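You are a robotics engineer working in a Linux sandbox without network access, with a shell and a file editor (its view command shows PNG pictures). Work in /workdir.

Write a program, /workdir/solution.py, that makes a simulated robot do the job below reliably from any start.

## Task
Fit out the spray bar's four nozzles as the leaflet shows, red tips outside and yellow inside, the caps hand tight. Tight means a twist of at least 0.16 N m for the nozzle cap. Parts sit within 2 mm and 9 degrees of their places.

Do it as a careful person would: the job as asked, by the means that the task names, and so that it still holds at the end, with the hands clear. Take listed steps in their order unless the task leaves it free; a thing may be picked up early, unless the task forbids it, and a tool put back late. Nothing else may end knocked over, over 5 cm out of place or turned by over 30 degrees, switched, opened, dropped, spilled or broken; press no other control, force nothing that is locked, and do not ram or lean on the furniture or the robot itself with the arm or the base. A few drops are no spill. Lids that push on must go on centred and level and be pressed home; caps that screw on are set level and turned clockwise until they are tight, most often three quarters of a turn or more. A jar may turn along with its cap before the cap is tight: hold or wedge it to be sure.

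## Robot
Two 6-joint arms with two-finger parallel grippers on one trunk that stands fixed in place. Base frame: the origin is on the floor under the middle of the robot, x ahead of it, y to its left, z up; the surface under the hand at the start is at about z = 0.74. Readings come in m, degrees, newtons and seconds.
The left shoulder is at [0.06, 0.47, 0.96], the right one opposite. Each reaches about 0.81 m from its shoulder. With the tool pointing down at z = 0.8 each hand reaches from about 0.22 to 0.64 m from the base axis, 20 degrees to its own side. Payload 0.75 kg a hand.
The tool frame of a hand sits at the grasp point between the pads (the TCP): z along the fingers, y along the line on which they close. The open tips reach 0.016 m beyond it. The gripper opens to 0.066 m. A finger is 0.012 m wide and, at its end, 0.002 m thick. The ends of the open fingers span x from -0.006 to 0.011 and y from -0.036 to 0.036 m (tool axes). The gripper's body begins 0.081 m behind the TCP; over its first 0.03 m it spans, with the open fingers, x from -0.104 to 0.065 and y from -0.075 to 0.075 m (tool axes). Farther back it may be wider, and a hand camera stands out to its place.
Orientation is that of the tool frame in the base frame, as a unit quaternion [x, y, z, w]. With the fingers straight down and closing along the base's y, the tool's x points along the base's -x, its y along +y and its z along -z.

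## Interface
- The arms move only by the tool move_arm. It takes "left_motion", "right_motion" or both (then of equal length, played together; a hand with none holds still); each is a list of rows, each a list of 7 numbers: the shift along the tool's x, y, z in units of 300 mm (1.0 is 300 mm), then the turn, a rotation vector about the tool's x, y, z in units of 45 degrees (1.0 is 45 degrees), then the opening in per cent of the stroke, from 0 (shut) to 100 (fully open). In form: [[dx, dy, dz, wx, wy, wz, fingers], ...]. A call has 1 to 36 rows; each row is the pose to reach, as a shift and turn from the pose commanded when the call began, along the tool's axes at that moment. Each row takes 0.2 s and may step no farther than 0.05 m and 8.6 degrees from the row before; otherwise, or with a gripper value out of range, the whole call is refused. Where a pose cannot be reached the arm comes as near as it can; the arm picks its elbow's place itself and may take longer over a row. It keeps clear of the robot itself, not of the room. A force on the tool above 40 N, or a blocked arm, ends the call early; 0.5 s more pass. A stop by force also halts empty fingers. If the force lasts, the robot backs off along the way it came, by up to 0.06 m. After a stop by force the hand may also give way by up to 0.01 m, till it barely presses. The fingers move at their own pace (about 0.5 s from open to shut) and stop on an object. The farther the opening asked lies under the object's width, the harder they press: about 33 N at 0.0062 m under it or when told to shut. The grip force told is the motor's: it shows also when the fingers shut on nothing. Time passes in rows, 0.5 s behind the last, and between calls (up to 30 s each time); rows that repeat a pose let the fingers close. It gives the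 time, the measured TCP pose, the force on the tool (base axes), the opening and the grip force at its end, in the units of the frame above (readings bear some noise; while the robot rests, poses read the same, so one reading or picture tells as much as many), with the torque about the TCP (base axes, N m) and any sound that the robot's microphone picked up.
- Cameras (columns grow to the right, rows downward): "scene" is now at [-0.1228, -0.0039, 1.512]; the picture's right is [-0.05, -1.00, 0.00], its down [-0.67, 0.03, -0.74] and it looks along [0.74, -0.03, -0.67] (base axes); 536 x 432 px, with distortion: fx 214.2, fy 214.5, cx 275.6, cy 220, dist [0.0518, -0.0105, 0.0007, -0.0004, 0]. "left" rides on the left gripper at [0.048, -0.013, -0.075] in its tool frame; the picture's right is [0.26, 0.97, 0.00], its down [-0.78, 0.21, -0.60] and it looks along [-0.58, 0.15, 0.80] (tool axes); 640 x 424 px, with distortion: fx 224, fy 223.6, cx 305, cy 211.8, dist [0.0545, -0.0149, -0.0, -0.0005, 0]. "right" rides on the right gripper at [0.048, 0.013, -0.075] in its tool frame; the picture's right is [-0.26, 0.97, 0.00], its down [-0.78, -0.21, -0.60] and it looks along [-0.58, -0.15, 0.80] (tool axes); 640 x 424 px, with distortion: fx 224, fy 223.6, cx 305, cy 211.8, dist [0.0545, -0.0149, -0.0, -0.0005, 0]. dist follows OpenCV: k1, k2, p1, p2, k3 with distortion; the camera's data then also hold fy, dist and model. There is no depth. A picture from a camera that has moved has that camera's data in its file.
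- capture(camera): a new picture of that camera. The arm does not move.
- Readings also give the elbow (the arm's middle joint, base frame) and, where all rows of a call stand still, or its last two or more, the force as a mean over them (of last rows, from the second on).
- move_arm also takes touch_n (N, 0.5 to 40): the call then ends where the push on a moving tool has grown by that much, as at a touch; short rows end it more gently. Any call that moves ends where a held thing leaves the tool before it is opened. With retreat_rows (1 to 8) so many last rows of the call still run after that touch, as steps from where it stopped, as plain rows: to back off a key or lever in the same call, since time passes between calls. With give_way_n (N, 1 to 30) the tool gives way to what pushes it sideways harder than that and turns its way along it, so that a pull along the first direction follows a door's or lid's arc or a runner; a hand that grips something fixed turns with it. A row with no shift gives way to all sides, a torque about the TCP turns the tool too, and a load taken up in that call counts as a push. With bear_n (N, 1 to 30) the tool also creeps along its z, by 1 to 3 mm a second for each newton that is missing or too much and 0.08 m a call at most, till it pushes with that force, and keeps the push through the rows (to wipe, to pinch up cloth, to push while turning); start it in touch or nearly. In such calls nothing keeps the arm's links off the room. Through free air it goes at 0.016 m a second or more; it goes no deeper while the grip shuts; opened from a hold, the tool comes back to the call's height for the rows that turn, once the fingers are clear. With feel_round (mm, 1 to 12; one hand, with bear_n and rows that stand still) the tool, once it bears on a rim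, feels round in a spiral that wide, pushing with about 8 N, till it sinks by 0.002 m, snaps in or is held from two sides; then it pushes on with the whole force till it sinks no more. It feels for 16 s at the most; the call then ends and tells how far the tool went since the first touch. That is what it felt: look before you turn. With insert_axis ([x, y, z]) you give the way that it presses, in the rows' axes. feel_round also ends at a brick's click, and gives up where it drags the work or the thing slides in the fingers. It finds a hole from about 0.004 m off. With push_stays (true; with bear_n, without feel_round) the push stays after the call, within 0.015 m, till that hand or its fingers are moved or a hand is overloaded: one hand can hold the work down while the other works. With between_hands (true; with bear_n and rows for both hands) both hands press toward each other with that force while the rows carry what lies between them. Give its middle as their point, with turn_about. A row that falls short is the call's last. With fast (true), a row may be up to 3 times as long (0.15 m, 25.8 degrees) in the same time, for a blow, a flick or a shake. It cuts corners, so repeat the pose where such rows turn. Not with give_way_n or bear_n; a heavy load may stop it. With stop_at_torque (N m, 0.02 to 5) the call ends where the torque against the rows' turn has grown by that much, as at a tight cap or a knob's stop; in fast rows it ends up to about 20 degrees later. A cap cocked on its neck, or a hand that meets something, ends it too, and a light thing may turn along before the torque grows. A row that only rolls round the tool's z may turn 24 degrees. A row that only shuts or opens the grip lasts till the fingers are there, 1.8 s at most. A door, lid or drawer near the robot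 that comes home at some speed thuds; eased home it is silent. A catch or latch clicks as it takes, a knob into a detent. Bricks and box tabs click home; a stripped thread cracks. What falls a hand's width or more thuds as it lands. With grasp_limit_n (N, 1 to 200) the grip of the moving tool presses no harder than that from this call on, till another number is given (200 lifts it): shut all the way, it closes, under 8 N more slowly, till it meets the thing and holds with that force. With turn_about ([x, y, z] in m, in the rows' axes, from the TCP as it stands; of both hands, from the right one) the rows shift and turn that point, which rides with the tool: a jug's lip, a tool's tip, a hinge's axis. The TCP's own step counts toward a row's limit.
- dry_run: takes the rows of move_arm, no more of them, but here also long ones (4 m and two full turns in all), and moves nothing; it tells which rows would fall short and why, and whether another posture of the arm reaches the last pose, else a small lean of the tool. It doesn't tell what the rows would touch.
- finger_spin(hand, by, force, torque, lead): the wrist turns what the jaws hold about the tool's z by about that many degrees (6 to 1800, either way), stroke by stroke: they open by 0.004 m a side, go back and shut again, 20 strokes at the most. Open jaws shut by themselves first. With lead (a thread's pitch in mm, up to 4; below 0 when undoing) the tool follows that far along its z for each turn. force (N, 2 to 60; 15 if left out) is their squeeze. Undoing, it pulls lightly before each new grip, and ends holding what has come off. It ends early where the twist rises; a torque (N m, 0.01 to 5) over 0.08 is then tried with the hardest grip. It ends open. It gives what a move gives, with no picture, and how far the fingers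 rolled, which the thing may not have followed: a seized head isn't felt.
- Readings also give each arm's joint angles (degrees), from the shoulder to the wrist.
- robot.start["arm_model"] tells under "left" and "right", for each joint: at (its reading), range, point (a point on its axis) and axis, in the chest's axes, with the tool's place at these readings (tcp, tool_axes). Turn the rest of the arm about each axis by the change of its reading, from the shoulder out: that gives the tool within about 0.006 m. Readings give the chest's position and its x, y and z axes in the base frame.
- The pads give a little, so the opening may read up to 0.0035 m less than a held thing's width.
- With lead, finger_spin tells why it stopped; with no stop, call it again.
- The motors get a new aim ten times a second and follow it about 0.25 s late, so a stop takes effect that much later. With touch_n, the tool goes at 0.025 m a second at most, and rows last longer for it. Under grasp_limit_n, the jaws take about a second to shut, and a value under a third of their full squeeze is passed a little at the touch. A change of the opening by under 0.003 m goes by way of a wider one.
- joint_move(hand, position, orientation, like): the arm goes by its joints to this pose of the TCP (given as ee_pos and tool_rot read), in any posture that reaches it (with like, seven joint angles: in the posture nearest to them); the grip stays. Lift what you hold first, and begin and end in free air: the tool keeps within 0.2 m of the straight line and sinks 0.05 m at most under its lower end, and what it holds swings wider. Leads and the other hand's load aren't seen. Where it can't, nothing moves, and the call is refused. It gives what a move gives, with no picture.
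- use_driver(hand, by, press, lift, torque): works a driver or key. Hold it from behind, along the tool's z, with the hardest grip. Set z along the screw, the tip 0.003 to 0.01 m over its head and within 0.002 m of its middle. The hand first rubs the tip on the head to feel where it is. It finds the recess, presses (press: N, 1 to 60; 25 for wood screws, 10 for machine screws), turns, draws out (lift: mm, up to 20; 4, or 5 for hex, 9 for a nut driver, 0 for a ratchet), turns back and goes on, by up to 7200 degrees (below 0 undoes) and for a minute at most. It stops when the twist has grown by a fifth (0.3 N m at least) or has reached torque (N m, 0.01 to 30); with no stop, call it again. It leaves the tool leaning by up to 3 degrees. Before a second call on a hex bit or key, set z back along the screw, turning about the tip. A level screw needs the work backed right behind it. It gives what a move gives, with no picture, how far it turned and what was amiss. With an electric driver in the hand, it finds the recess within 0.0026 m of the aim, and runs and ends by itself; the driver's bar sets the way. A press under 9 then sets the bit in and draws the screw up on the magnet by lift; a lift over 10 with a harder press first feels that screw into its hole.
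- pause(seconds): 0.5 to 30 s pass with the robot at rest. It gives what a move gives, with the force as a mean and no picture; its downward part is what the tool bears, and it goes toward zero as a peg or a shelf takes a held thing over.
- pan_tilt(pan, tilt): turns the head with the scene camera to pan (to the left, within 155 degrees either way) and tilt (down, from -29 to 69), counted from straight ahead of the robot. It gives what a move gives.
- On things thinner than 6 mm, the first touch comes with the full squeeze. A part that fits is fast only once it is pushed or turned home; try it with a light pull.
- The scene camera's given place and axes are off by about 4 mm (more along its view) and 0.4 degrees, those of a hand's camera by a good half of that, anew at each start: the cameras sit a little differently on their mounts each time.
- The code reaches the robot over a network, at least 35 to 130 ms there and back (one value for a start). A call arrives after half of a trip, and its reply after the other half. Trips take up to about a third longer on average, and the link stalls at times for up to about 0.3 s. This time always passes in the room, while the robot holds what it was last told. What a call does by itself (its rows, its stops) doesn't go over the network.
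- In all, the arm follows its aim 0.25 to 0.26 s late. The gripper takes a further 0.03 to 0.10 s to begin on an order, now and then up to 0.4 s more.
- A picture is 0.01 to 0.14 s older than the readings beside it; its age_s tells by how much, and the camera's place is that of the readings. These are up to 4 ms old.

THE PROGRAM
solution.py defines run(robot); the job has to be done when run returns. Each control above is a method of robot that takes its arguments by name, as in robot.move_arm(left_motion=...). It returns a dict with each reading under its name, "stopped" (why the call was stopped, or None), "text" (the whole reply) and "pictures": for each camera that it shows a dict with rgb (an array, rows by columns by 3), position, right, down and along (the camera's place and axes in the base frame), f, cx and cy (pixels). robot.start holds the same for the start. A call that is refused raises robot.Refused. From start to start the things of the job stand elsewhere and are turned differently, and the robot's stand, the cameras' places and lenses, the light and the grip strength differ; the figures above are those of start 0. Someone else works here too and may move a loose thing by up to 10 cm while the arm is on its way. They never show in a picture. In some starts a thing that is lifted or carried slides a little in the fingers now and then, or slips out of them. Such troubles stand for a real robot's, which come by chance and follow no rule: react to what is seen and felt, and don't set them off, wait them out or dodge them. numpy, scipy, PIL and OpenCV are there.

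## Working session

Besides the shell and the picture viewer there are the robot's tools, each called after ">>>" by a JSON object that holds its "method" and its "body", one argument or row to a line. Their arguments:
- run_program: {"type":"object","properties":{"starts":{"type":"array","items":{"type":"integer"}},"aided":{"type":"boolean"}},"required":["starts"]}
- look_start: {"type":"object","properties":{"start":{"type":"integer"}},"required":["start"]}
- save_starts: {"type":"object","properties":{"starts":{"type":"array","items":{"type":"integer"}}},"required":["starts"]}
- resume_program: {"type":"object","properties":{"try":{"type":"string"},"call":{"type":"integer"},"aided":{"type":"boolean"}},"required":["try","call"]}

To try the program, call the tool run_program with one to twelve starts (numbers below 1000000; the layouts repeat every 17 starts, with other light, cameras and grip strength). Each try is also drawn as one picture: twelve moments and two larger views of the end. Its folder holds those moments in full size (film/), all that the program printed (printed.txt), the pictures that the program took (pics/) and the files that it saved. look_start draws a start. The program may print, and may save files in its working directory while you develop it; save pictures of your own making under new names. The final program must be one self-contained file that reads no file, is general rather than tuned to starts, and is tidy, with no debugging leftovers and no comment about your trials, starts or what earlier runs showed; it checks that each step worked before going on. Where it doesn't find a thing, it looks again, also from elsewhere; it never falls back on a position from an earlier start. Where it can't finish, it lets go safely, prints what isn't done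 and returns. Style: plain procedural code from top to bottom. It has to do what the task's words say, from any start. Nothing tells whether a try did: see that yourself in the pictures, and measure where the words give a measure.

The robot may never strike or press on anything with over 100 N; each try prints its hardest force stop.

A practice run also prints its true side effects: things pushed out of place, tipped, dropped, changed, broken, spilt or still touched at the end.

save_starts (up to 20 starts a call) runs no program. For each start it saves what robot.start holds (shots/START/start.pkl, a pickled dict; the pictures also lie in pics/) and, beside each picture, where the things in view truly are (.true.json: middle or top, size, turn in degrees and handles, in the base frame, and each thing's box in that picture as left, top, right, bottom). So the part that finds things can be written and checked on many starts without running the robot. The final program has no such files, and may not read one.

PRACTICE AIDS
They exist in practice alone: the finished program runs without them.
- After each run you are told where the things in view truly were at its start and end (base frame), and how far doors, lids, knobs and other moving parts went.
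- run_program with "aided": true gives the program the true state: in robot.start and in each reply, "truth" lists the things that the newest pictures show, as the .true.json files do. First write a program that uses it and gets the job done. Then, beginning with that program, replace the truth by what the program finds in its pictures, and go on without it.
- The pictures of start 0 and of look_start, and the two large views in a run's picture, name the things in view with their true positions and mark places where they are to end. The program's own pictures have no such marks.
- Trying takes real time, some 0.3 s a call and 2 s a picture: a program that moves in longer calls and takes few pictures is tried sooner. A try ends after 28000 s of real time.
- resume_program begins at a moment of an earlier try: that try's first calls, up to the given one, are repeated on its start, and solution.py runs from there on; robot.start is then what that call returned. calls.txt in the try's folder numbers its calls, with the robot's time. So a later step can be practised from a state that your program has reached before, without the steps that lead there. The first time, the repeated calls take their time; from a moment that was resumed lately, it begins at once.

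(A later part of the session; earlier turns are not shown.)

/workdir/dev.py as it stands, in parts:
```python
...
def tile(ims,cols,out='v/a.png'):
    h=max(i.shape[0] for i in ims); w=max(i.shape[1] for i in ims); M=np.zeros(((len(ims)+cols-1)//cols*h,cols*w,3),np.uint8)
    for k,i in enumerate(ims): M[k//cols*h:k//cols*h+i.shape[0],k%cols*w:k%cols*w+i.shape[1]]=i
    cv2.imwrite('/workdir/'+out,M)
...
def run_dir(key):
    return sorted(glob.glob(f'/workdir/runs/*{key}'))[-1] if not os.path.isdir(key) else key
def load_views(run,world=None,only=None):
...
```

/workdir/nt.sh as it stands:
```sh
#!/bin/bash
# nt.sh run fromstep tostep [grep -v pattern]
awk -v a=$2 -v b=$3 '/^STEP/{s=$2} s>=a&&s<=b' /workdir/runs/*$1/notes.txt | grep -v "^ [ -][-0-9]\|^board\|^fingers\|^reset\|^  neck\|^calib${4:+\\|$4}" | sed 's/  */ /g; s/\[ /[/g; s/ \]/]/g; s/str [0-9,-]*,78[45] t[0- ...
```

```bash
cd /workdir && ls runs/034_start70 | head -30; for s in 69 70 71 72 73 76 78 83 84; do echo == $s; grep -A2 "HINDRANCE.*torque" runs/034_start$s/notes.txt | grep -v "^--" | paste - - - | grep "stroke.*stroke" | cut -f3 | sed 's/  */ /g; s/\[ /[/g; s/ \]/]/g; s/\(\.[0-9]\)[0-9]\([] ]\)/\1\2/g' | cut -c1-170; done; cat x/e20.py | head -60
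```

```text
calls.txt
film
film.png
log.pkl
notes.txt
pics
printed.txt
s0.pkl
s1.pkl
s10.pkl
s11.pkl
s12.pkl
s13.pkl
s14.pkl
s15.pkl
s2.pkl
s3.pkl
s4.pkl
s5.pkl
s6.pkl
s7.pkl
s8.pkl
s9.pkl
solution.py
t0.pkl
t1.pkl
== 69
== 70
== 71
== 72
== 73
== 76
== 78
== 83
== 84
EXTRA={"until":8,"patience":6}
_insert=insert
def insert(world,arm,index):
    rng=np.random.default_rng(int(world['board'][1,3]*1000)%100000+world['done'])
    if 'faults' not in world: world['faults']={5,6,7}
    if world['done'] not in world['faults']: return _insert(world,arm,index)
    world['faults'].remove(world['done']); kind=arm['load'][0]
    top=None
    for slant in (-24,22):
        SLANT['core']=slant
        try:
            if top is None: top,foot=hover(world,arm,index)
        finally: SLANT['core']=-8
    if top is None: return _insert(world,arm,index)
    above=shifted(grip_pose(arm),8*Z)
    settle(world,arm,top+rng.uniform(-3,1)*Z,arm['load'][1][:3,3],0.6)
    set_fingers(world,arm,arm['width']+10); arm['load']=None
    note('  FAULT',kind,look(world,arm)['n'],true(top,60))
    glide(world,arm,above,45,pace=5)
    return True
_work=work
def work(world):
    _work(world); index=0
    world.update(neck_visited=False, turned=0.0, stops=0, doubts=0)
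    for _ in range(5):
        if not world['neck_visited']: bring_part(world,'cap',index,4)
        if world['neck_visited']: check_neck(world,'cap',index)
        if world['stops'] and world['turned']>1000: break
    note('STEP 20 probe call',world['calls']); keep(world,'s20')
    top=neck_top(world,index)
    arm=max(world["arms"].values(),key=lambda arm:(plan_strokes(arm,top),arm is nearest_arm(world,top)))
    (swing,lean),middle=plan_strokes(arm,top),bearing(arm,top)+180
    travel(world,arm,screw_pose(top+21*Z,middle,lean),50); view=sight(world,arm)
    centre=apply(view["to_arm"],neck_in(world,view,index))-6*Z
    glide(world,arm,screw_pose(centre,middle,lean),46,pace=5)
    def yaw():
        look(world,arm); T=[t for t in LOG[-1]['reply']['truth'] if 'cap' in t['name'] and t['centre'][2]>.79]
        return T[0]['yaw'] if T else 999
    def path(a,b): return [solve_joints(arm,screw_pose(centre,middle+s,lean)) for s in np.linspace(a,b,int(abs(a-b)/4)+2)[1:]]
    def twist(F,deg):
        y=yaw(); a=deg/2+5
        drive(world,arm,path(wrapped(heading_of(arm)-middle),a+np.sign(deg)*4)+path(a+np.sign(deg)*4,a)); set_fingers(world,arm,0,grasp_limit_n=F); y1=yaw()
        drive(world,arm,path(a,a-deg)); r=LOG[-1]['reply']; y2=yaw()
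        if deg>0: drive(world,arm,path(a-deg,a-deg-16),46)
        else: set_fingers(world,arm,46)
        y3=yaw(); note('TW',F,deg,'yaw',y,y1,y2,y3,'tq',r[arm['hand']+'_ft_torque'][2],r[arm['hand']+'_grasp_force'],r.get('sound',''))
        return wrapped(y3-y)
    for rep in range(2):
        twist(25,45); twist(25,45)
        for F in (2,5,9,14,20,25):
            if twist(F,-8)>1: break
        for F in (2,5,9,14,20):
            if twist(F,-8)>1: break
        twist(20,-40)
        for F in (2,2,4,7,11,16): twist(F,40)
        for F in (2,5,9,14,20,25):
            if twist(F,-8)>1: break
```

```bash
cd /workdir && sed -n '/^def screw_on/,/^# ----/p' runs/034_start70/solution.py | cut -c1-140; for s in 69 70 71 72 73 76 78 83 84; do echo == $s; grep -B1 "finished" runs/034_start$s/notes.txt | grep -v "^--" | sed 's/  */ /g; s/\[ /[/g; s/ \]/]/g; s/\(\.[0-9]\)[0-9]\([] ]\)/\1\2/g; s/\(str\|yel\|red\) [0-9,-]* t[0-9]* y[-0-9]*;\?//g' | paste - - | cut -c1-170; done; grep -h "^TW" runs/033_start6[47]/notes.txt | cut -c1-80 | head -40
```

```text
def screw_on(world, index, seems_home):
    """Turn a cap, stroke by stroke, till the twist stops the hand; tells whether it is tight.

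    The leaning hand swings around the cap's axis, and follows the cap down its thread. A cap that
    seems to be home is tight if it stops the hand again at once. As a sudden stop may jolt it back,
    it gets a last, even twist, in which the pads slip.
    """
    top, before = neck_top(world, index), world["turned"]
    arm = max(world["arms"].values(),
              key=lambda arm: (plan_strokes(arm, top), arm is nearest_arm(world, top)))
    (swing, lean), middle = plan_strokes(arm, top), bearing(arm, top) + 180
    make_way(world, arm)
    travel(world, arm, screw_pose(top + 21 * Z, middle + swing + 6, lean), 50)
    view = sight(world, arm)
    centre = apply(view["to_arm"], neck_in(world, view, index)) + SEATS["cap"] * Z
    glide(world, arm, screw_pose(centre + 3 * Z, middle + swing + 6, lean), 46, pace=5)
    squeeze = 200 if world["stops"] else 25
    while world["turned"] < before + 1.3 * THREAD_TURN:
        if stroke(world, arm, centre, middle, swing, lean, squeeze, stop_at_torque=TIGHT):
            world["stops"] += 1
            break
    is_tight = seems_home and world["turned"] < before + 130
    note("   stopped", look(world, arm)["n"], true(top))  #dev
    if is_tight:
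        stroke(world, arm, centre, middle, min(swing, 25), lean, 25)
        note("   finished", look(world, arm)["n"], true(top))  #dev
    glide(world, arm, shifted(grip_pose(arm), 22 * Z), pace=5)
    return is_tight


# ---------------------------------------------------------------- the job
== 69
 stroke left 25 -25 1157 [-0.3 -0.1 -3.6] [0.3 2.2 -3.8] 29.4 0.1 [-7.1, 6.0, 1.4] 23.0	 finished 142 T:cap 530,96,803 t0 y69
 stroke left 25 -38 1232 [-0.3 0.1 -4.4] [2.0 9.1 -4.1] 28.4 0.4 [-20.5, 20.3, 11.0] 22.9	 finished 193 T:cap 536,5,805 t7 y128
 stroke right 25 -25 1140 [-0.9 -1.8 -5.5] [-0.5 -2.0 -5.9] 30.0 0.2 [-5.7, -6.5, 0.1] 22.6	 finished 251 T:cap 530,-85,803 t0 y50
 stroke right 25 -25 1133 [-1.0 -0.9 -5.5] [-0.8 -1.1 -6.0] 29.7 0.1 [-4.4, -3.8, 0.1] 22.9	 finished 266 T:cap 530,-175,803 t0 y106
== 70
 stroke left 25 -25 1207 [-0.9 0.0 -3.8] [-0.8 1.4 -4.3] 30.0 0.3 [-5.5, 1.7, 1.0] 22.9	 finished 211 T:cap 580,146,803 t0 y61
 stroke left 25 -38 1142 [-0.9 -0.1 -4.5] [0.1 0.4 -4.9] 30.0 0.4 [-8.2, 4.1, 0.9] 25.1	 finished 229 T:cap 580,56,803 t0 y-150
 stroke right 25 -38 1151 [0.4 -1.4 -6.1] [-0.8 -0.0 -5.7] 29.6 0.5 [-5.9, -7.5, 1.0] 22.1	 finished 244 T:cap 580,-34,803 t0 y-175
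 stroke right 25 -38 1149 [-1.1 -1.5 -5.4] [-1.1 -0.7 -5.1] 29.6 0.4 [-6.2, -6.2, 3.2] 21.6	 finished 259 T:cap 580,-124,803 t0 y151
== 71
 stroke left 25 -25 1157 [-1.1 0.1 -4.6] [0.2 1.8 -4.9] 29.4 0.2 [-7.7, 3.8, 1.5] 20.5	 finished 251 T:cap 580,145,803 t0 y79
 stroke left 25 -38 1156 [-0.6 0.9 -4.6] [0.6 1.4 -5.4] 29.4 0.4 [-6.7, 4.2, 1.0] 20.9	 finished 269 T:cap 580,55,803 t0 y166
 stroke right 25 -38 1150 [-0.9 -1.2 -5.6] [-1.0 0.4 -5.2] 29.9 0.3 [-3.4, -6.6, 1.5] 23.2	 finished 284 T:cap 580,-35,803 t0 y132
 stroke right 25 -32 1276 [-1.1 -1.4 -5.2] [-0.7 -0.5 -5.8] 29.7 0.3 [-4.8, -4.4, -0.5] 22.4	 finished 313 T:cap 580,-125,803 t0 y93
== 72
 stroke left 25 -25 1141 [-1.8 -0.1 -4.2] [-0.8 2.4 -4.3] 29.2 0.4 [-6.0, 2.2, 0.2] 20.5	 finished 163 T:cap 530,195,803 t0 y-5
 stroke left 25 -25 1202 [-0.6 0.3 -4.1] [0.3 4.0 -4.1] 29.6 0.4 [-7.9, 6.7, 2.4] 22.6	 finished 178 T:cap 530,105,803 t0 y-37
 stroke left 25 -38 1149 [-1.6 0.8 -4.3] [0. 2.5 -4.4] 29.2 0.2 [-8.0, 6.7, 2.7] 20.9	 finished 194 T:cap 530,15,803 t0 y66
 stroke right 25 -25 1140 [-0.9 -0.7 -5.2] [-1.9 -0.4 -5.1] 29.9 0.3 [-3.6, -5.9, 0.9] 24.9	 finished 217 T:cap 530,-75,803 t0 y-132
== 73
 stroke left 25 -25 1152 [-2.1 0.2 -4.7] [0.0 2.1 -5.5] 30.0 0.3 [-6.3, 3.3, 0.3] 23.3	 finished 163 T:cap 580,145,803 t0 y150
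 stroke left 25 -38 1177 [-1.1 0.6 -3.7] [1.6 7.4 -3.4] 28.9 0.3 [-13.4, 9.1, 3.6] 21.5	 finished 178 T:cap 586,55,805 t7 y159
 stroke right 25 -38 1150 [0.3 -0.2 -4.0] [0.5 -0.4 -4.] 30.0 0.3 [-7.2, -8.2, 1.1] 25.0	 finished 200 T:cap 580,-35,803 t0 y-100
 stroke right 25 -38 1124 [-1.2 -0.8 -6.5] [-1.5 -0.6 -6.1] 29.2 0.3 [-5.9, -5.6, 1.0] 21.9	 finished 215 T:cap 580,-124,803 t0 y26
== 76
 stroke left 25 -25 1147 [-1.9 0.5 -6.7] [0.7 9.2 -6.8] 27.5 0.0 [-15.2, 12.3, 7.3] 23.2	 finished 154 T:cap 535,95,805 t7 y48
 stroke left 25 -38 1248 [-0.5 0.4 -5.7] [0.3 1.3 -5.9] 29.8 0.3 [-4.9, 1.7, 0.8] 22.9	 finished 183 T:cap 530,6,803 t0 y77
 stroke right 25 -25 1179 [-0.7 -1.9 -4.8] [-1.2 -1.4 -5.4] 29.4 0.3 [-5.5, -5.2, 0.5] 20.7	 finished 199 T:cap 530,-85,803 t0 y-27
 stroke right 25 -25 1143 [-0.6 -1. -4.5] [-0.9 -1.2 -4.5] 30.0 0.2 [-3.0, -4.8, 1.1] 25.2	 finished 215 T:cap 530,-175,803 t0 y159
== 78
 stroke left 25 -25 1156 [-1.2 -0.1 -4.9] [-0.7 2.4 -5.0] 29.4 0.1 [-5.2, 2.0, 0.3] 21.3	 finished 174 T:cap 530,196,803 t0 y79
 stroke left 25 -25 1138 [-2.3 0.3 -5.1] [0.2 1.4 -5.0] 29.8 0.2 [-5.0, 3.2, 0.4] 25.8	 finished 190 T:cap 530,106,803 t0 y-27
 stroke left 25 -38 1165 [-1.7 1.0 -4.4] [-0.5 1.8 -4.8] 29.8 0.3 [-5.7, 4.5, 1.9] 25.4	 finished 209 T:cap 530,15,803 t0 y147
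 stroke right 25 -25 1142 [-1.6 -0.8 -4.5] [0.3 -0.9 -4.9] 30.0 0.3 [-4.9, -6.0, 1.1] 25.1	 finished 225 T:cap 530,-75,803 t0 y109
== 83
 stroke left 25 -25 1145 [-1.0 -0.8 -3.6] [-0.6 -0.1 -4.5] 29.5 0.2 [-8.5, 5.1, 2.4] 19.7	 finished 157 T:cor 531,96,800 t0 y-139;cap 530,96,803 t0 y132
 stroke left 25 -38 1144 [0.4 0.2 -3.9] [-0.0 -0.5 -4.7] 30.2 0.3 [-6.2, 4.8, 1.0] 20.6	 finished 173 T:cap 530,6,803 t0 y142
 stroke right 25 -25 1161 [-0.0 -0.5 -4.4] [-0.1 -0.3 -4.6] 29.9 0.2 [-5.0, -5.3, 0.7] 20.8	 finished 195 T:cap 530,-85,803 t0 y170
 stroke right 25 -25 1249 [-0.4 -1.0 -4.7] [-0.2 -0.9 -4.9] 29.5 0.1 [-5.2, -3.6, 0.9] 20.6	 finished 223 T:cap 530,-174,803 t0 y-131
== 84
 stroke left 25 -38 1136 [-2.4 1.0 -6.4] [-0.2 2.0 -6.5] 30.0 0.4 [-6.8, 3.3, 1.8] 24.6	 finished 203 T:cap 580,96,803 t0 y-29
 stroke left 20 -38 1103 [-0.2 0.1 -4.9] [0.5 -1.1 -4.5] 29.7 0.4 [-5.6, 3.2, 0.7] 23.0	 finished 219 T:cap 580,6,803 t0 y-39
 stroke right 25 -38 1131 [-1.5 -1.3 -6.1] [-0.4 -0.7 -5.6] 30.0 0.3 [-3.3, -4.6, 1.2] 24.9	 finished 234 T:cap 580,-85,803 t0 y-103
 stroke right 25 -25 1203 [-0.2 -1.0 -4.7] [-0.1 -0.3 -4.7] 30.0 0.3 [-5.1, -5.2, -1.0] 24.2	 finished 249 T:cap 580,-175,803 t0 y-176
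TW 25 45 yaw 164.0 164.0 164.0 164.0 tq 0.26 24.2 
TW 25 45 yaw 164.0 164.0 164.0 164.0 tq 0.26 24.0 
TW 2 -8 yaw 164.0 164.0 164.0 164.0 tq -0.03 2.7 
TW 5 -8 yaw 164.0 164.0 164.0 164.0 tq -0.12 4.4 
TW 9 -8 yaw 164.0 164.0 164.0 164.0 tq -0.16 8.7 
TW 14 -8 yaw 164.0 164.0 167.0 167.0 tq -0.26 14.0 
TW 2 -8 yaw 167.0 167.0 167.0 167.0 tq -0.08 3.5 
TW 5 -8 yaw 167.0 167.0 167.0 167.0 tq -0.13 6.3 
TW 9 -8 yaw 167.0 167.0 167.0 167.0 tq -0.14 7.1 
TW 14 -8 yaw 167.0 167.0 167.0 167.0 tq -0.25 14.2 
TW 20 -8 yaw 167.0 167.0 170.0 170.0 tq -0.26 18.5 
TW 20 -40 yaw 170.0 170.0 -175.0 -175.0 tq -0.13 18.3 
TW 2 40 yaw -175.0 -175.0 -175.0 -175.0 tq 0.0 2.0 
TW 2 40 yaw -175.0 -175.0 -175.0 -175.0 tq 0.07 1.9 
TW 4 40 yaw -175.0 -175.0 -179.0 -179.0 tq 0.1 3.4 
TW 7 40 yaw -179.0 -178.0 -179.0 -179.0 tq 0.13 5.1 
TW 11 40 yaw -179.0 -179.0 173.0 173.0 tq 0.01 11.2 
TW 16 40 yaw 173.0 173.0 170.0 170.0 tq 0.14 13.2 
TW 2 -8 yaw 170.0 170.0 170.0 170.0 tq -0.03 2.2 
TW 5 -8 yaw 170.0 170.0 170.0 170.0 tq -0.13 5.6 
TW 9 -8 yaw 170.0 170.0 170.0 170.0 tq -0.1 7.1 
TW 14 -8 yaw 170.0 170.0 170.0 170.0 tq -0.2 12.2 
TW 20 -8 yaw 170.0 170.0 170.0 170.0 tq -0.29 18.3 
TW 25 -8 yaw 170.0 170.0 172.0 172.0 tq -0.23 23.6 
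TW 25 45 yaw 172.0 172.0 164.0 164.0 tq 0.21 24.1 
TW 25 45 yaw 164.0 164.0 164.0 164.0 tq 0.21 23.9 
TW 2 -8 yaw 164.0 164.0 164.0 164.0 tq -0.06 2.7 
TW 5 -8 yaw 164.0 164.0 164.0 164.0 tq -0.06 5.4 
TW 9 -8 yaw 164.0 164.0 164.0 164.0 tq -0.12 8.2 
TW 14 -8 yaw 164.0 164.0 168.0 168.0 tq -0.3 13.8 
TW 2 -8 yaw 168.0 168.0 168.0 168.0 tq -0.06 2.7 
TW 5 -8 yaw 168.0 168.0 168.0 168.0 tq -0.07 4.6 
TW 9 -8 yaw 168.0 168.0 168.0 168.0 tq -0.05 7.1 
TW 14 -8 yaw 168.0 168.0 168.0 168.0 tq -0.21 13.5 
TW 20 -8 yaw 168.0 168.0 169.0 169.0 tq -0.28 19.2 
TW 20 -40 yaw 169.0 169.0 -174.0 -174.0 tq -0.12 17.7 
TW 2 40 yaw -174.0 -174.0 -174.0 -174.0 tq 0.03 2.3 
TW 2 40 yaw -174.0 -174.0 -177.0 -177.0 tq 0.09 2.6 
TW 4 40 yaw -177.0 -177.0 -177.0 -177.0 tq 0.05 4.5 
TW 7 40 yaw -177.0 -177.0 -179.0 -179.0 tq 0.07 6.5 
```

```bash
cd /workdir && cat dev.py | head -60; cat > t44.py <<'E'
import sys,pickle,glob,numpy as np
def entries(run):
    f=open(glob.glob('runs/*'+run)[0]+'/log.pkl','rb')
    while True:
        try: yield pickle.load(f)
        except EOFError: return
for run in sys.argv[1:]:
    last=None; out=[]
    for e in entries(run):
        T=[t for t in e['reply'].get('truth',[]) if 'spray bar' in t['name'] and 'tilt' in t]
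        if T and e['kind']=='look':
            t=T[0]; s=round(t['tilt'])
            if s!=last: out.append((e['call'],e.get('n'),t['name'],s,np.round(np.array(t['centre'])*1000).tolist())); last=s
    print(run,out)
E
python3 t44.py 038_start247 038_start228 038_start257 034_start69 034_start73 034_start76
```

```text
import os
os.environ['OMP_NUM_THREADS']='1'; os.environ['OPENBLAS_NUM_THREADS']='1'
import glob,pickle,sys,time,json
for _f in sorted(glob.glob('/workdir/src/*.py')): exec(compile(open(_f).read(),_f,'exec'))
np.set_printoptions(precision=2,suppress=True,linewidth=170)
def draw(view,matches,scale=2,crop=None,gain=1.3):
    im=np.clip(view['rgb'][:,:,::-1]*gain,0,255).astype(np.uint8); x0=y0=0
    if crop is not None:
        x0,y0,w,h=[int(v) for v in crop]; im=cv2.getRectSubPix(im,(w,h),(x0+(w-1)/2,y0+(h-1)/2))
    im=cv2.resize(im,None,fx=scale,fy=scale,interpolation=cv2.INTER_CUBIC)
    for m in matches:
        if not len(m['points']): continue
        for p,a in zip(pixels_of(view,m['points']),agreement(m)):
            cv2.circle(im,(int((p[0]-x0+.5)*scale),int((p[1]-y0+.5)*scale)),1,(0,255,0) if a>0.4 else (255,0,255),-1)
    return im
def tile(ims,cols,out='v/a.png'):
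    h=max(i.shape[0] for i in ims); w=max(i.shape[1] for i in ims); M=np.zeros(((len(ims)+cols-1)//cols*h,cols*w,3),np.uint8)
    for k,i in enumerate(ims): M[k//cols*h:k//cols*h+i.shape[0],k%cols*w:k%cols*w+i.shape[1]]=i
    cv2.imwrite('/workdir/'+out,M)
def lens_of(p): return np.r_[p['f'],p['fy'],p['cx'],p['cy'],p['dist']]
def read_log(run):
    L=[]
    with open(run+'/log.pkl','rb') as f:
        while True:
            try: L.append(pickle.load(f))
            except Exception: break
    return L
def run_dir(key):
    return sorted(glob.glob(f'/workdir/runs/*{key}'))[-1] if not os.path.isdir(key) else key
def load_views(run,world=None,only=None):
    L=[e for e in read_log(run) if e['kind']=='look']
    files=sorted([f for f in glob.glob(run+'/pics/*.png') if not f.endswith('scene.png') and not os.path.basename(f).startswith('000_')],key=lambda f:int(os.path.basename(f).split('_')[0]))[-len(L):]
    V=[]
    for e,f in zip(L,files):
        if only is not None and e['n'] not in only: continue
        v=dict(e['view']); v['file']=f; v['rgb']=cv2.imread(f)[:,:,::-1].copy(); v['smooth']=cv2.GaussianBlur(v['rgb'],(0,0),.7); v['free']=np.zeros((424,640),np.uint8)
        if world is not None:
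            a=world['arms'][v['hand']]; v['camera']=true_camera(a,v['q']); mask_fingers(a,v); place_camera(world,v)
        V.append(v)
    return V
def truths(s):
    th={}
    for d in glob.glob('/workdir/shots/*'):
        if int(d.split('/')[-1])%17!=s%17: continue
        for c in ['scene','left','right']:
            for t in json.load(open(f'{d}/pics/000_{c}.true.json'))['things']: th[(t['name'],tuple(np.round(t['centre'],2)))]=t
    return list(th.values())
def closeup(v,c,half=25,step=.3,matches=()):
    e=v['camera'][:3,3]; d=unit(c-e); a=unit(np.cross(d,Z+.01*X)); b=np.cross(d,a)
    g=np.mgrid[-half:half:step,-half:half:step]; G=c+g[0][...,None]*b+g[1][...,None]*a
    im=cv2.remap(cv2.imread(v['file']),pixels_of(v,G).astype(np.float32),None,cv2.INTER_CUBIC)
    for m in matches:
        for p,ok in zip(m['points'],agreement(m)):
            p=e+(p-e)*((c-e)@d)/((p-e)@d)-c
            cv2.circle(im,(int((p@a+half)/step),int((p@b+half)/step)),1,(0,255,0) if ok>.4 else (255,0,255),-1)
    return im

def sub(f,*pairs):
    s=open(f).read()
    for a,b in pairs:
038_start247 [(38, 15, 'spray bar board', 0, [505.0, 10.0, 752.0]), (200, 70, 'spray bar pipe', 1, [596.0, 10.0, 781.0]), (202, 71, 'spray bar pipe', 0, [595.0, 9.0, 781.0]), (242, 83, 'spray bar pipe', 2, [596.0, 10.0, 781.0]), (244, 84, 'spray bar pipe', 1, [594.0, 10.0, 782.0]), (247, 85, 'spray bar pipe', 0, [595.0, 10.0, 781.0]), (366, 119, 'spray bar pipe', 2, [596.0, 10.0, 781.0]), (368, 120, 'spray bar pipe', 0, [595.0, 10.0, 781.0]), (392, 127, 'spray bar pipe', 2, [596.0, 10.0, 781.0]), (394, 128, 'spray bar pipe', 0, [595.0, 10.0, 781.0]), (417, 135, 'spray bar pipe', 3, [596.0, 10.0, 781.0]), (419, 136, 'spray bar pipe', 0, [595.0, 10.0, 781.0]), (654, 174, 'spray bar pipe', 7, [598.0, 10.0, 781.0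]), (659, 175, 'spray bar board', 0, [505.0, 10.0, 752.0]), (667, 177, 'spray bar pipe', 7, [598.0, 10.0, 781.0]), (671, 178, 'spray bar pipe', 0, [595.0, 10.0, 781.0]), (893, 212, 'spray bar pipe', 7, [598.0, 11.0, 781.0])]
038_start228 [(8, 1, 'spray bar board', 0, [505.0, 10.0, 752.0]), (196, 69, 'spray bar pipe', 7, [592.0, 9.0, 785.0]), (200, 71, 'spray bar board', 0, [505.0, 10.0, 752.0]), (208, 73, 'spray bar pipe', 7, [592.0, 9.0, 785.0]), (214, 75, 'spray bar pipe', 0, [595.0, 10.0, 781.0]), (844, 242, 'spray bar pipe', 7, [598.0, 10.0, 781.0]), (849, 243, 'spray bar board', 0, [505.0, 10.0, 752.0]), (990, 264, 'spray bar pipe', 1, [595.0, 11.0, 782.0]), (992, 265, 'spray bar pipe', 0, [595.0, 11.0, 781.0]), (1065, 275, 'spray bar pipe', 7, [598.0, 11.0, 781.0])]
038_start257 [(10, 2, 'spray bar board', 0, [505.0, 10.0, 752.0]), (204, 71, 'spray bar pipe', 3, [596.0, 10.0, 781.0]), (206, 72, 'spray bar pipe', 0, [595.0, 10.0, 781.0]), (231, 80, 'spray bar pipe', 1, [596.0, 9.0, 781.0]), (233, 81, 'spray bar pipe', 0, [595.0, 10.0, 781.0]), (277, 91, 'spray bar pipe', 2, [596.0, 10.0, 781.0]), (279, 92, 'spray bar pipe', 0, [595.0, 10.0, 781.0]), (332, 107, 'spray bar pipe', 1, [595.0, 10.0, 781.0]), (334, 108, 'spray bar pipe', 0, [595.0, 10.0, 781.0]), (460, 145, 'spray bar pipe', 3, [596.0, 11.0, 781.0]), (462, 146, 'spray bar pipe', 0, [595.0, 10.0, 781.0]), (713, 187, 'spray bar pipe', 7, [598.0, 9.0, 781.0]), (730, 192, 'spray bar pipe', 0, [595.0, 9.0, 781.0])]
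034_start69 [(41, 16, 'spray bar board', 0, [455.0, -40.0, 752.0]), (360, 116, 'spray bar pipe', 2, [546.0, -39.0, 781.0]), (362, 117, 'spray bar pipe', 0, [545.0, -39.0, 781.0]), (687, 193, 'spray bar pipe', 7, [548.0, -40.0, 781.0]), (694, 194, 'spray bar board', 0, [455.0, -39.0, 752.0]), (726, 203, 'spray bar pipe', 7, [548.0, -40.0, 781.0]), (730, 204, 'spray bar board', 0, [455.0, -39.0, 752.0])]
034_start73 [(8, 1, 'spray bar board', 0, [505.0, 10.0, 752.0]), (190, 65, 'spray bar pipe', 2, [596.0, 10.0, 781.0]), (192, 66, 'spray bar pipe', 0, [595.0, 10.0, 781.0]), (238, 80, 'spray bar pipe', 1, [596.0, 9.0, 781.0]), (240, 81, 'spray bar pipe', 0, [595.0, 9.0, 781.0]), (281, 93, 'spray bar pipe', 1, [596.0, 10.0, 781.0]), (283, 94, 'spray bar pipe', 0, [595.0, 10.0, 781.0]), (391, 124, 'spray bar pipe', 1, [596.0, 10.0, 781.0]), (393, 125, 'spray bar pipe', 0, [595.0, 9.0, 781.0]), (429, 137, 'spray bar pipe', 1, [596.0, 10.0, 781.0]), (431, 138, 'spray bar pipe', 0, [595.0, 10.0, 781.0]), (457, 145, 'spray bar pipe', 1, [595.0, 10.0, 781.0]), (459, 146, 'spray bar pipe', 0, [595.0, 10.0, 781.0]), (674, 178, 'spray bar pipe', 7, [598.0, 10.0, 781.0]), (681, 179, 'spray bar board', 0, [505.0, 10.0, 752.0])]
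034_start76 [(41, 16, 'spray bar board', 0, [455.0, -40.0, 752.0]), (254, 87, 'spray bar pipe', 1, [546.0, -40.0, 781.0]), (260, 90, 'spray bar pipe', 0, [545.0, -39.0, 781.0]), (416, 136, 'spray bar pipe', 2, [546.0, -39.0, 781.0]), (418, 137, 'spray bar pipe', 0, [545.0, -39.0, 781.0]), (518, 154, 'spray bar pipe', 7, [548.0, -40.0, 781.0]), (525, 155, 'spray bar board', 0, [455.0, -40.0, 752.0])]
```

```bash
cd /workdir && ./nt.sh 038_start228 4 5 "in hand\|refit\|   top" | head -60; echo; grep -n "TROUBLE\|^STEP" runs/038_start237/notes.txt | cut -c1-80
```

```text
STEP 4 core 0 call 173 time 298.5
 direct 12.0
 pick left core [270 32 0] err [-0.2 -0.5 -0.7] 3 T:cor 544,326,758 t0
 closed 13.6
 down core 0 [0.2 0.0 -4.7] left 0.6 67 T:cor 580,145,809 t9
 open 68 T:cor 579,144,800 t0
 on neck 69 core 0.3 [-1.0 0.0 0.1] other 0.5 [-3.8 0.9 10.2] 25.0 T:cor 574,144,801 t7
 direct 11.52
 pick left core [180 24 0] err [-0.3 0.0 -0.3] 2 T:cor 338,232,744 t0
 closed 13.6
 down core 0 [0.7 0.3 -4.2] left 0.9 75 T:cor 580,145,809 t5
 open 76 T:cor 581,145,808 t0
 on neck 77 core 0.5 [0.2 -0.4 4.5] other 0.8 [0.4 -0.3 9.1] 30.6 T:cor 581,145,808 t0
 press [2.6 -0.6 2.4] [-4.1, 3.0, 8.6] -47.0 80 T:cor 581,145,807 t1
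 on neck 81 core 0.5 [0.1 -0.4 4.4] other 0.8 [0.3 -0.3 8.7] 42.0 T:cor 581,144,808 t0
 press [1.9 -1.4 2.7] [-6.2, 3.6, 8.0] -177.0 84 T:
 on neck 85 core 0.5 [-0.0 -0.3 4.4] other 0.7 [0.0 -0.2 8.3] 36.8 T:cor 581,145,808 t0
 press [3.0 -1.2 3.1] [-4.8, 2.8, 8.2] 176.9 88 T:
 on neck 89 core 0.6 [0.0 -0.3 5.2] other 0.8 [-0.3 -0.1 8.5] 40.5 T:cor 580,145,808 t0
 indirect -27.74
 pick left core [22. 33. 0.] err [0.1 0.3 -0.3] 2 T:cor 580,145,800 t0;cor 580,145,808 t0
 closed 0.0
TROUBLE the fingers missed a core
 0.1 0.2 0. -16.1 -0.2 0.2] 0.7 0.64
parts red 0.7 t0 red 0.7 t0 blu 0.7 t0 blu 0.7 t0 blu 0.3 t180el 0.7 t0el 0.8 t0 cor 0.8 t0 cor 0.7 t0 cap 0.6 t0 cap 0.7 t0 cap 0.7 t0 cap 0.7 t0 cap
call 331
 on neck 121 core 0.5 [0.5 -0.4 4.1] other 0.7 [1.4 -0.1 8.4] 36.2 T:cor 581,145,808 t0
 press [1.8 -1.3 2.6] [-4.7, 2.1, 6.6] 175.7 124 T:
 on neck 125 core 0.5 [0.1 -0.3 5.0] other 0.8 [0.2 -0.3 8.6] 31.7 T:cor 581,145,808 t0
 press [2.0 -1.4 2.8] [-5.0, 2.7, 8.8] 159.6 128 T:
 on neck 129 core 0.6 [0.1 -0.3 5.0] other 0.8 [0.0 -0.2 9.0] 40.8 T:cor 581,145,808 t0
 press [2.8 -1.0 2.8] [-6.7, 3.8, 7.5] -19.3 132 T:
 on neck 133 core 0.6 [0.0 -0.4 4.6] other 0.8 [0.1 -0.1 9.1] 32.3 T:cor 581,145,808 t0
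 indirect -33.8
 pick left core [-73. 22. 0.] err [0.1 -0.5 0.5] 2 T:cor 581,145,808 t0
 closed 13.7
 set down [414.1 116.0 758.] tilt 2.0 gap 0.8 [0.4 0.5 -0.6]
 on neck 138 core 0.6 [0.0 0. 0.7] other 0.6 [0.0 0.2 8.6] 4.2 T:cor 581,145,800 t0
STEP 5 core 1 call 397 time 692.8
 direct 12.0
 pick left core [270 32 0] err [0.2 -0.3 -0.7] 2 T:cor 424,115,758 t0
 closed 13.6
 down core 0 [0.5 -0.0 -4.8] left -0.0 144 T:cor 581,55,809 t8
 open 145 T:cor 580,55,800 t0
 on neck 146 core 0.6 [-0.0 0.1 0.7] other 0.6 [0.1 0.6 11.1] 15.1 T:cor 580,55,800 t0
 press [-0.3 0.0 -4.4] [-4.8, 3.0, 1.3] -65.6 149 T:cor 580,55,800 t0
 on neck 150 core 0.6 [-0.0 0.0 0.7] other 0.6 [0.1 0.3 10.3] 18.1 T:cor 580,55,800 t0

1:STEP 0 strainer 0 call 0 time None
25:STEP 1 strainer 1 call 90 time 180.7
40:STEP 2 strainer 2 call 114 time 220.4
55:STEP 3 strainer 3 call 141 time 266.0
70:STEP 4 core 0 call 165 time 300.1
86:STEP 5 core 1 call 194 time 354.2
113:STEP 6 core 2 call 246 time 444.6
138:STEP 7 core 3 call 300 time 552.1
154:STEP 8 red 0 call 327 time 583.9
168:TROUBLE the fingers missed a red
190:STEP 9 yellow 1 call 446 time 819.7
206:STEP 10 yellow 2 call 471 time 860.1
221:STEP 11 red 3 call 497 time 903.5
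225:TROUBLE a red is not where it was
248:STEP 12 cap 0 call 596 time 1121.4
287:STEP 13 cap 1 call 696 time 1357.3
344:STEP 14 cap 2 call 865 time 1677.6
386:STEP 15 cap 3 call 974 time 1921.1
417:TROUBLE the bar is not where it was
```

```bash
cd /workdir && cat > t44.py <<'E'
import sys,pickle,glob,numpy as np
def entries(run):
    f=open(glob.glob('runs/*'+run)[0]+'/log.pkl','rb')
    while True:
        try: yield pickle.load(f)
        except EOFError: return
for run in sys.argv[1:]:
    last=0; out=[]
    for e in entries(run):
        T=[t for t in e['reply'].get('truth',[]) if 'tilt' in t and 'centre' in t and ('bar pipe' in t['name'] or (t['centre'][2]>.78 and t['centre'][2]<.806 and ('cap' in t['name'] or 'strain' in t['name']) and t['tilt']<8 and t['centre'][0]>.47 and abs((t['centre'][0]*1000-480+25)%50-25)<8))]
        if T and e['kind']=='look':
            t=T[0]; s=round(t['tilt'])
            if s>4 or last>4: out.append((e['call'],e.get('n'),e['reply'].get('time'),s))
            last=s
    print(run,out)
E
python3 t44.py 038_start247 038_start228 038_start257 034_start69 034_start73 034_start76 038_start237; ./nt.sh 038_start237 8 8 "   top" | head -20;  ./nt.sh 038_start237 15 15 "   top" | tail -32; grep -B3 "TROUBLE the bar" runs/038_start237/notes.txt
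```

```text
038_start247 [(654, 174, None, 7), (659, 175, None, 7), (661, 176, None, 7), (667, 177, None, 7), (671, 178, None, 0), (893, 212, None, 7)]
038_start228 [(196, 69, None, 7), (198, 70, None, 7), (200, 71, None, 7), (202, 72, None, 7), (208, 73, None, 7), (211, 74, None, 7), (214, 75, None, 0), (844, 242, None, 7), (849, 243, None, 0), (1065, 275, None, 7)]
038_start257 [(713, 187, None, 7), (718, 188, None, 7), (720, 189, None, 7), (725, 190, None, 7), (727, 191, None, 7), (730, 192, None, 0)]
034_start69 [(687, 193, None, 7), (694, 194, None, 7), (696, 195, None, 7), (698, 196, None, 7), (701, 197, None, 7), (703, 198, None, 7), (705, 199, None, 7), (712, 200, None, 7), (718, 201, None, 7), (720, 202, None, 7), (726, 203, None, 7), (730, 204, None, 7), (738, 205, None, 0)]
034_start73 [(674, 178, None, 7), (681, 179, None, 7), (683, 180, None, 7), (685, 181, None, 7), (688, 182, None, 7), (690, 183, None, 7), (692, 184, None, 7), (698, 185, None, 7), (705, 186, None, 7), (707, 187, None, 7), (713, 188, None, 0)]
034_start76 [(518, 154, None, 7), (525, 155, None, 7), (527, 156, None, 7), (529, 157, None, 7), (532, 158, None, 7), (534, 159, None, 7), (536, 160, None, 7), (542, 161, None, 7), (552, 162, None, 0)]
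038_start237 []
STEP 8 red 0 call 327 time 583.9
 direct -inf
 indirect 11.88
 refit 110 0.9 [0.1 -0.2 -0.0]
 refit 111 0.8 [0.0 0.5 0.]
 pick right red [345 30 0] err [0.5 -0.4 -0.6] 3 T:red 588,-249,761 t0
 closed 9.7
 in hand 112 0.8 [-0.0 -0.1 0.3] turn 0.2 T:red 423,-9,772 t0
 set down [423.9 -11.6 761.5] tilt 0.2 gap -0.0 [-0.3 -0.6 -0.8]
 direct 12.0
 refit 113 0.8 [1.6 -0.0 -0.]
 refit 114 0.8 [-0.0 -0.1 -0.]
 pick left red [345 32 0] err [1.0 0.3 1.8] 3 T:red 426,-9,761 t0
 closed 0.0
TROUBLE the fingers missed a red
parts red 0.8 t0 red 0.7 t0 red 0.4 t148 blu 0.8 t0 blu 0.7 t0el 0.8 t0el 0.8 t0 cap 0.7 t0 cap 0.6 t0 cap 0.7 t0 cap 0.7 t0 cap 0.3 t88 cap 0.4 t142 
call 420
 direct 12.0
 refit 143 0.8 [-0.3 0.1 -0.0]
 refit 144 0.8 [0.0 -0.0 -0.]
 set down [500.1 -177.5 763.] tilt 4.4 gap -1.0 [1.0 1.0 -0.3]
parts red 0.4 t146 blu 0.8 t0 blu 0.7 t0 cap 0.6 t0 cap 0.4 t141 str 0.3 t180
call 1109
 on neck 306 cap 0.3 [-0.1 -0.4 -4.6] other 0.5 [-5.8 -0.1 21.] 77.8 T:red 580,-175,811 t0
 direct 12.0
 refit 308 0.9 [-0.3 0.1 0.1]
 refit 309 0.8 [-0.0 0.0 0.]
 pick right cap [315 32 0] err [-0.1 -0.3 -0.3] 2 T:cap 501,-175,763 t0
 closed 29.3
 in hand 310 0.6 [0.3 -0.0 -0.1] turn 1.2 T:red 580,-175,811 t0;cap 580,-175,838 t0
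 in hand 311 0.7 [0.3 -0.0 -0.1] turn 0.7 T:red 580,-175,811 t0;cap 578,-176,827 t1
 down cap 0 [1.5 -1.3 -1.8] left 8.1 312 T:red 581,-175,811 t0;cap 581,-174,816 t1
 down cap 1.0 [1.2 -1.1 -10.3] left -0.3 313 T:red 581,-175,811 t0;cap 581,-175,808 t0
 open 314 T:red 581,-175,811 t0;cap 581,-175,808 t0
 on neck 315 cap 0.7 [0.2 -0.2 0.7] other 0.7 [0.3 -0.6 1.5] 2.3 T:red 581,-175,811 t0;cap 581,-175,808 t0
 stroke right 60 -25 119 [-0.1 -0.5 -0.7] [0.3 0.1 -1.2] 29.6 0.1 [-6.5, -5.0, 0.1] 23.1
 stroke right 60 -25 239 [-0.5 -1.9 -0.5] [-0.9 0.6 -1.4] 29.6 0.0 [-7.2, -4.9, -0.2] 22.0
 stroke right 60 -25 359 [0.5 -2.2 -1.7] [-1.0 0.6 -1.9] 29.5 0.0 [-6.7, -4.8, -0.2] 21.6
 stroke right 60 -25 479 [-0.4 -1.7 -1.4] [-1.2 0.4 -1.7] 29.6 0.1 [-5.0, -4.7, -0.3] 22.1
 stroke right 60 -25 599 [-0.7 -1.1 0.6] [0.1 0.0 0.1] 29.3 0.1 [-7.4, -5.8, 0.9] 22.1
 stroke right 60 -25 719 [-1.1 -2.8 -0.6] [-1.0 0.8 -1.1] 29.4 0.0 [-5.6, -4.9, -0.7] 22.8
 stroke right 60 -25 839 [-0.6 -1.1 -0.5] [-0.5 -0.0 -1.4] 29.4 0.0 [-6.6, -5.0, 1.9] 22.9
 stroke right 60 -25 959 [-1.2 -1.0 -1.4] [-0.6 -0.1 -2.0] 29.3 0.1 [-5.8, -5.1, -0.7] 22.9
HINDRANCE stopped in row 24 (right hand): the torque grew by the amount asked
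 stroke right 60 -25 1074 [-0.2 -1.1 -0.4] [-0.2 0.0 -0.9] 29.4 -0.1 [1.5, 2.5, 4.2] 22.9
 stopped 318 T:red 580,-175,811 t0;cap 580,-175,803 t0
 on neck 319 cap 0.7 [0.0 -0.0 -3.6] other 0.7 [-0.1 0.0 -3.5] 1.8 T:red 580,-175,811 t0;cap 580,-175,803 t0
HINDRANCE stopped in row 3 (right hand): the torque grew by the amount asked
 stroke right 60 -25 1077 [-0.3 -1.0 -0.3] [-1.0 -0.1 2.3] 29.8 -0.2 [-6.6, -2.3, 0.0] 33.5
 stopped 322 T:red 579,-175,811 t0;cap 580,-175,803 t0
 stroke right 60 -25 1194 [-0.4 -0.6 -0.7] [-2.4 2.5 -0.9] 29.6 0.4 [-7.4, -4.8, 1.0] 19.1
 finished 324 T:red 580,-175,811 t0;cap 580,-174,803 t0
  closed 29.6
  in hand 276 0.75 [ 0.24 -0.11  0.74] turn -1.2 T:red 580,-175,811 t0 y-30;cap 582,-176,837 t1 y133
  neck 276 [ 0.1  -0.05  0.04  0.01 -0.03 -0.02] bar [74.59  0.8 ] local [-0.02  0.  ] 0.1 0.05
TROUBLE the bar is not where it was
```

```bash
cd /workdir && cat t15.py; cat > t45.py <<'E'
from dev import *
ims=[]
for a in sys.argv[1:]:
    run,ns=a.split(':'); V=load_views(run_dir(run),None,[int(n) for n in ns.split(',')])
    ims+=[v['rgb'][:,:,::-1] for v in V]
tile(ims,2)
E
python3 t45.py 038_start237:276,315 038_start228:69,70
```

```text
from dev import *
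# t15.py run pkl n:x,y,z ... close-ups
ims=[]
for spec in sys.argv[1:]:
    r,pk,ns,c=spec.split(':'); run=run_dir(r); w=pickle.load(open(f'{run}/{pk}.pkl','rb'))
    for v in load_views(run,w,only=[int(n) for n in ns.split(',')]): ims.append(np.clip(closeup(v,np.array(eval(c),float),float(os.environ.get('H',30)),float(os.environ.get('H',30))/110)*1.4,0,255).astype(np.uint8))
tile(ims,int(os.environ.get('C',6)))
```

View /workdir/v/a.png

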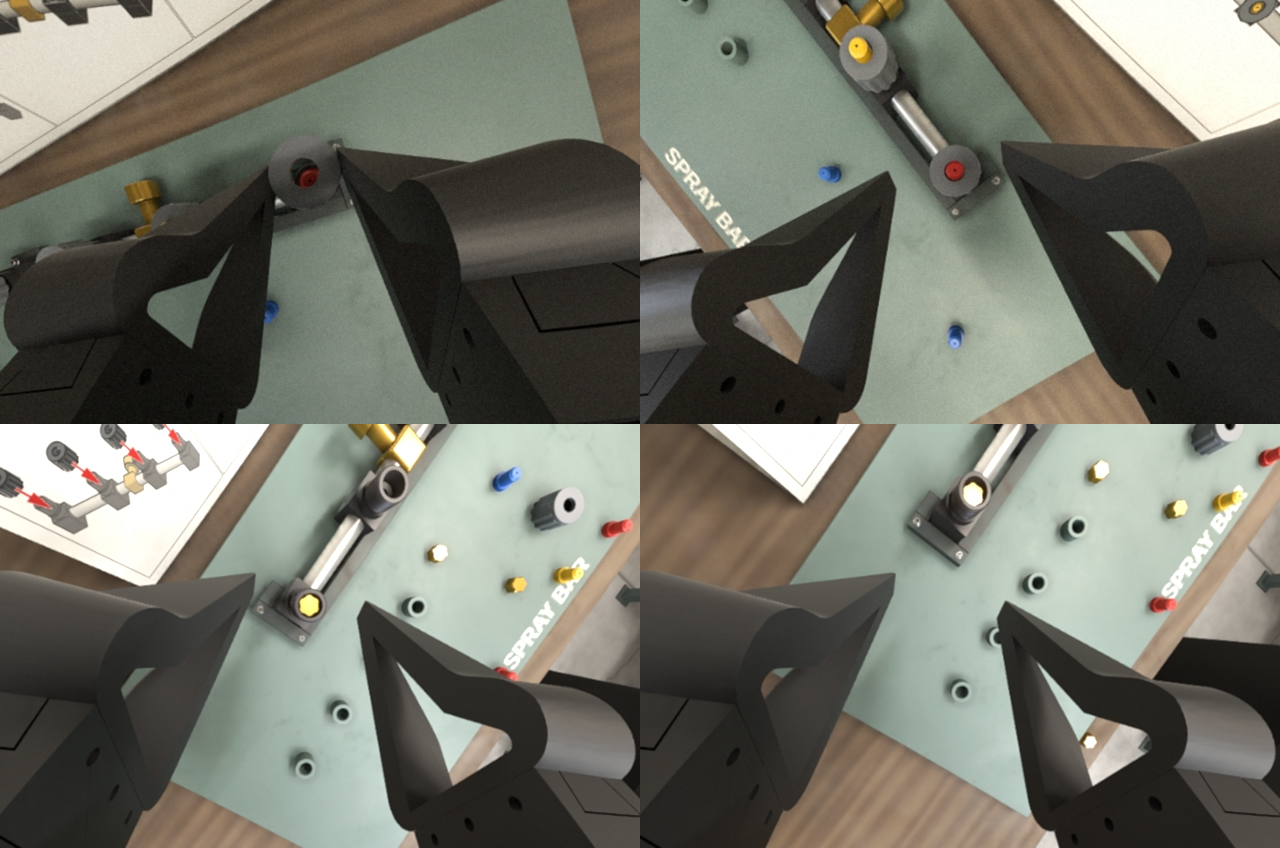

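```bash
cd /workdir; cat > t46.py <<'E'
import re,glob,sys
for d in sorted(sum([glob.glob(f'runs/{r}_*') for r in sys.argv[1:]],[])):
    out=[]; cur=None
    for l in open(d+'/notes.txt'):
        if l.startswith('STEP'): cur=[]; out.append(cur)
        m=re.match(r'\s+stroke \w+ \d+ -\d+ (\d+)',l)
        if m: turned=int(m[1])
        m=re.match(r'\s+(stopped|finished).*?(?:cap [\d,-]+ t(\d+) y(-?\d+).*)?$',l)
        if m:
            c=re.search(r'cap [\d,-]+ t(\d+) y(-?\d+)',l); cur.append((turned,int(c[2]) if c else None))
    s=''
    for c in out:
        if not c: continue
        ys=[y for _,y in c if y is not None]
        if not ys: continue
        s+=' | '+' '.join('%d:%s'%(t,'?' if y is None else (y-ys[-1]+180)%360-180) for t,y in c[:-1])
    print(d[-8:],s)
E
python3 t46.py 034 038
```

```text
_start68  | 1089:0 1103:0 | 1193:1 1340:1 1514:1 1630:1
_start69  | 1078:1 1107:1 | 1173:1 1184:1 | 1085:0 1091:0 | 1081:0 1083:0
_start70  | 1148:0 1159:0 | 1091:-2 1094:0 | 1101:0 1102:5 | 1098:0 1100:1
_start71  | 1105:0 1108:0 | 1105:0 1108:0 | 1098:0 1101:1 | 1211:0 1227:1
_start72  | 1090:34 1094:37 | 1153:-4 1155:0 | 1090:0 1101:0 | 1084:0 1092:0
_start73  | 1092:1 1104:0 | 1092:14 1130:4 | 1089:1 1101:1 | 1073:0 1075:1
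_start76  | 1093:1 1098:2 | 1198:1 1199:1 | 1124:4 1130:2 | 1086:0 1094:0
_start78  | 1105:0 1107:0 | 1083:0 1089:1 | 1096:0 1116:0 | 1086:0 1093:0
_start83  | 1070:4 1096:1 | 1069:0 1095:0 | 1105:6 1112:0 | 1198:0 1200:0
_start84  | 1086:1 1088:1 | 1056:7 1064:0 | 1081:1 1083:1 | 1108:46 1155:1
start205  | 1090:0 1104:0 | 1255:0 1257:0 | 1127:1 1145:1 | 1090:0 1101:0
start225  | 1149:0 1160:0 | 1175:0 1183:0 | 1092:0 1105:0 | 1085:0 1093:0
start228  | 1073:4 1102:0 | 1093:0 1106:0 | 1106:0 1130:0 | 1075:47 1124:0
start234  | 1342:0 1343:0 | 1084:0 1092:0 | 1090:0 1099:0 | 1075:1 1135:0
start236  | 1069:3 1077:0 1080:0 | 1097:0 1121:0 | 1078:0 1080:0 | 1085:0 1095:0
start237  | 1093:0 1103:0 | 1063:40 1111:1 | 1116:5 1118:6 | 1074:0 1077:0
start239  | 1087:0 1096:0 | 1095:1 1149:1 | 1083:86 1086:87 | 1119:44 1123:45
start247  | 1116:1 1125:1 | 1103:0 1108:1 | 1099:0 1102:3 | 1130:-3 1131:0
start250  | 1075:8 1113:0 1117:0 | 1108:0 1110:0 | 1074:0 1077:0 | 1080:0 1081:0
start257  | 1073:4 1079:1 | 1113:-1 1125:0 | 1102:6 1109:0 | 1105:0 1108:0 1110:0
```

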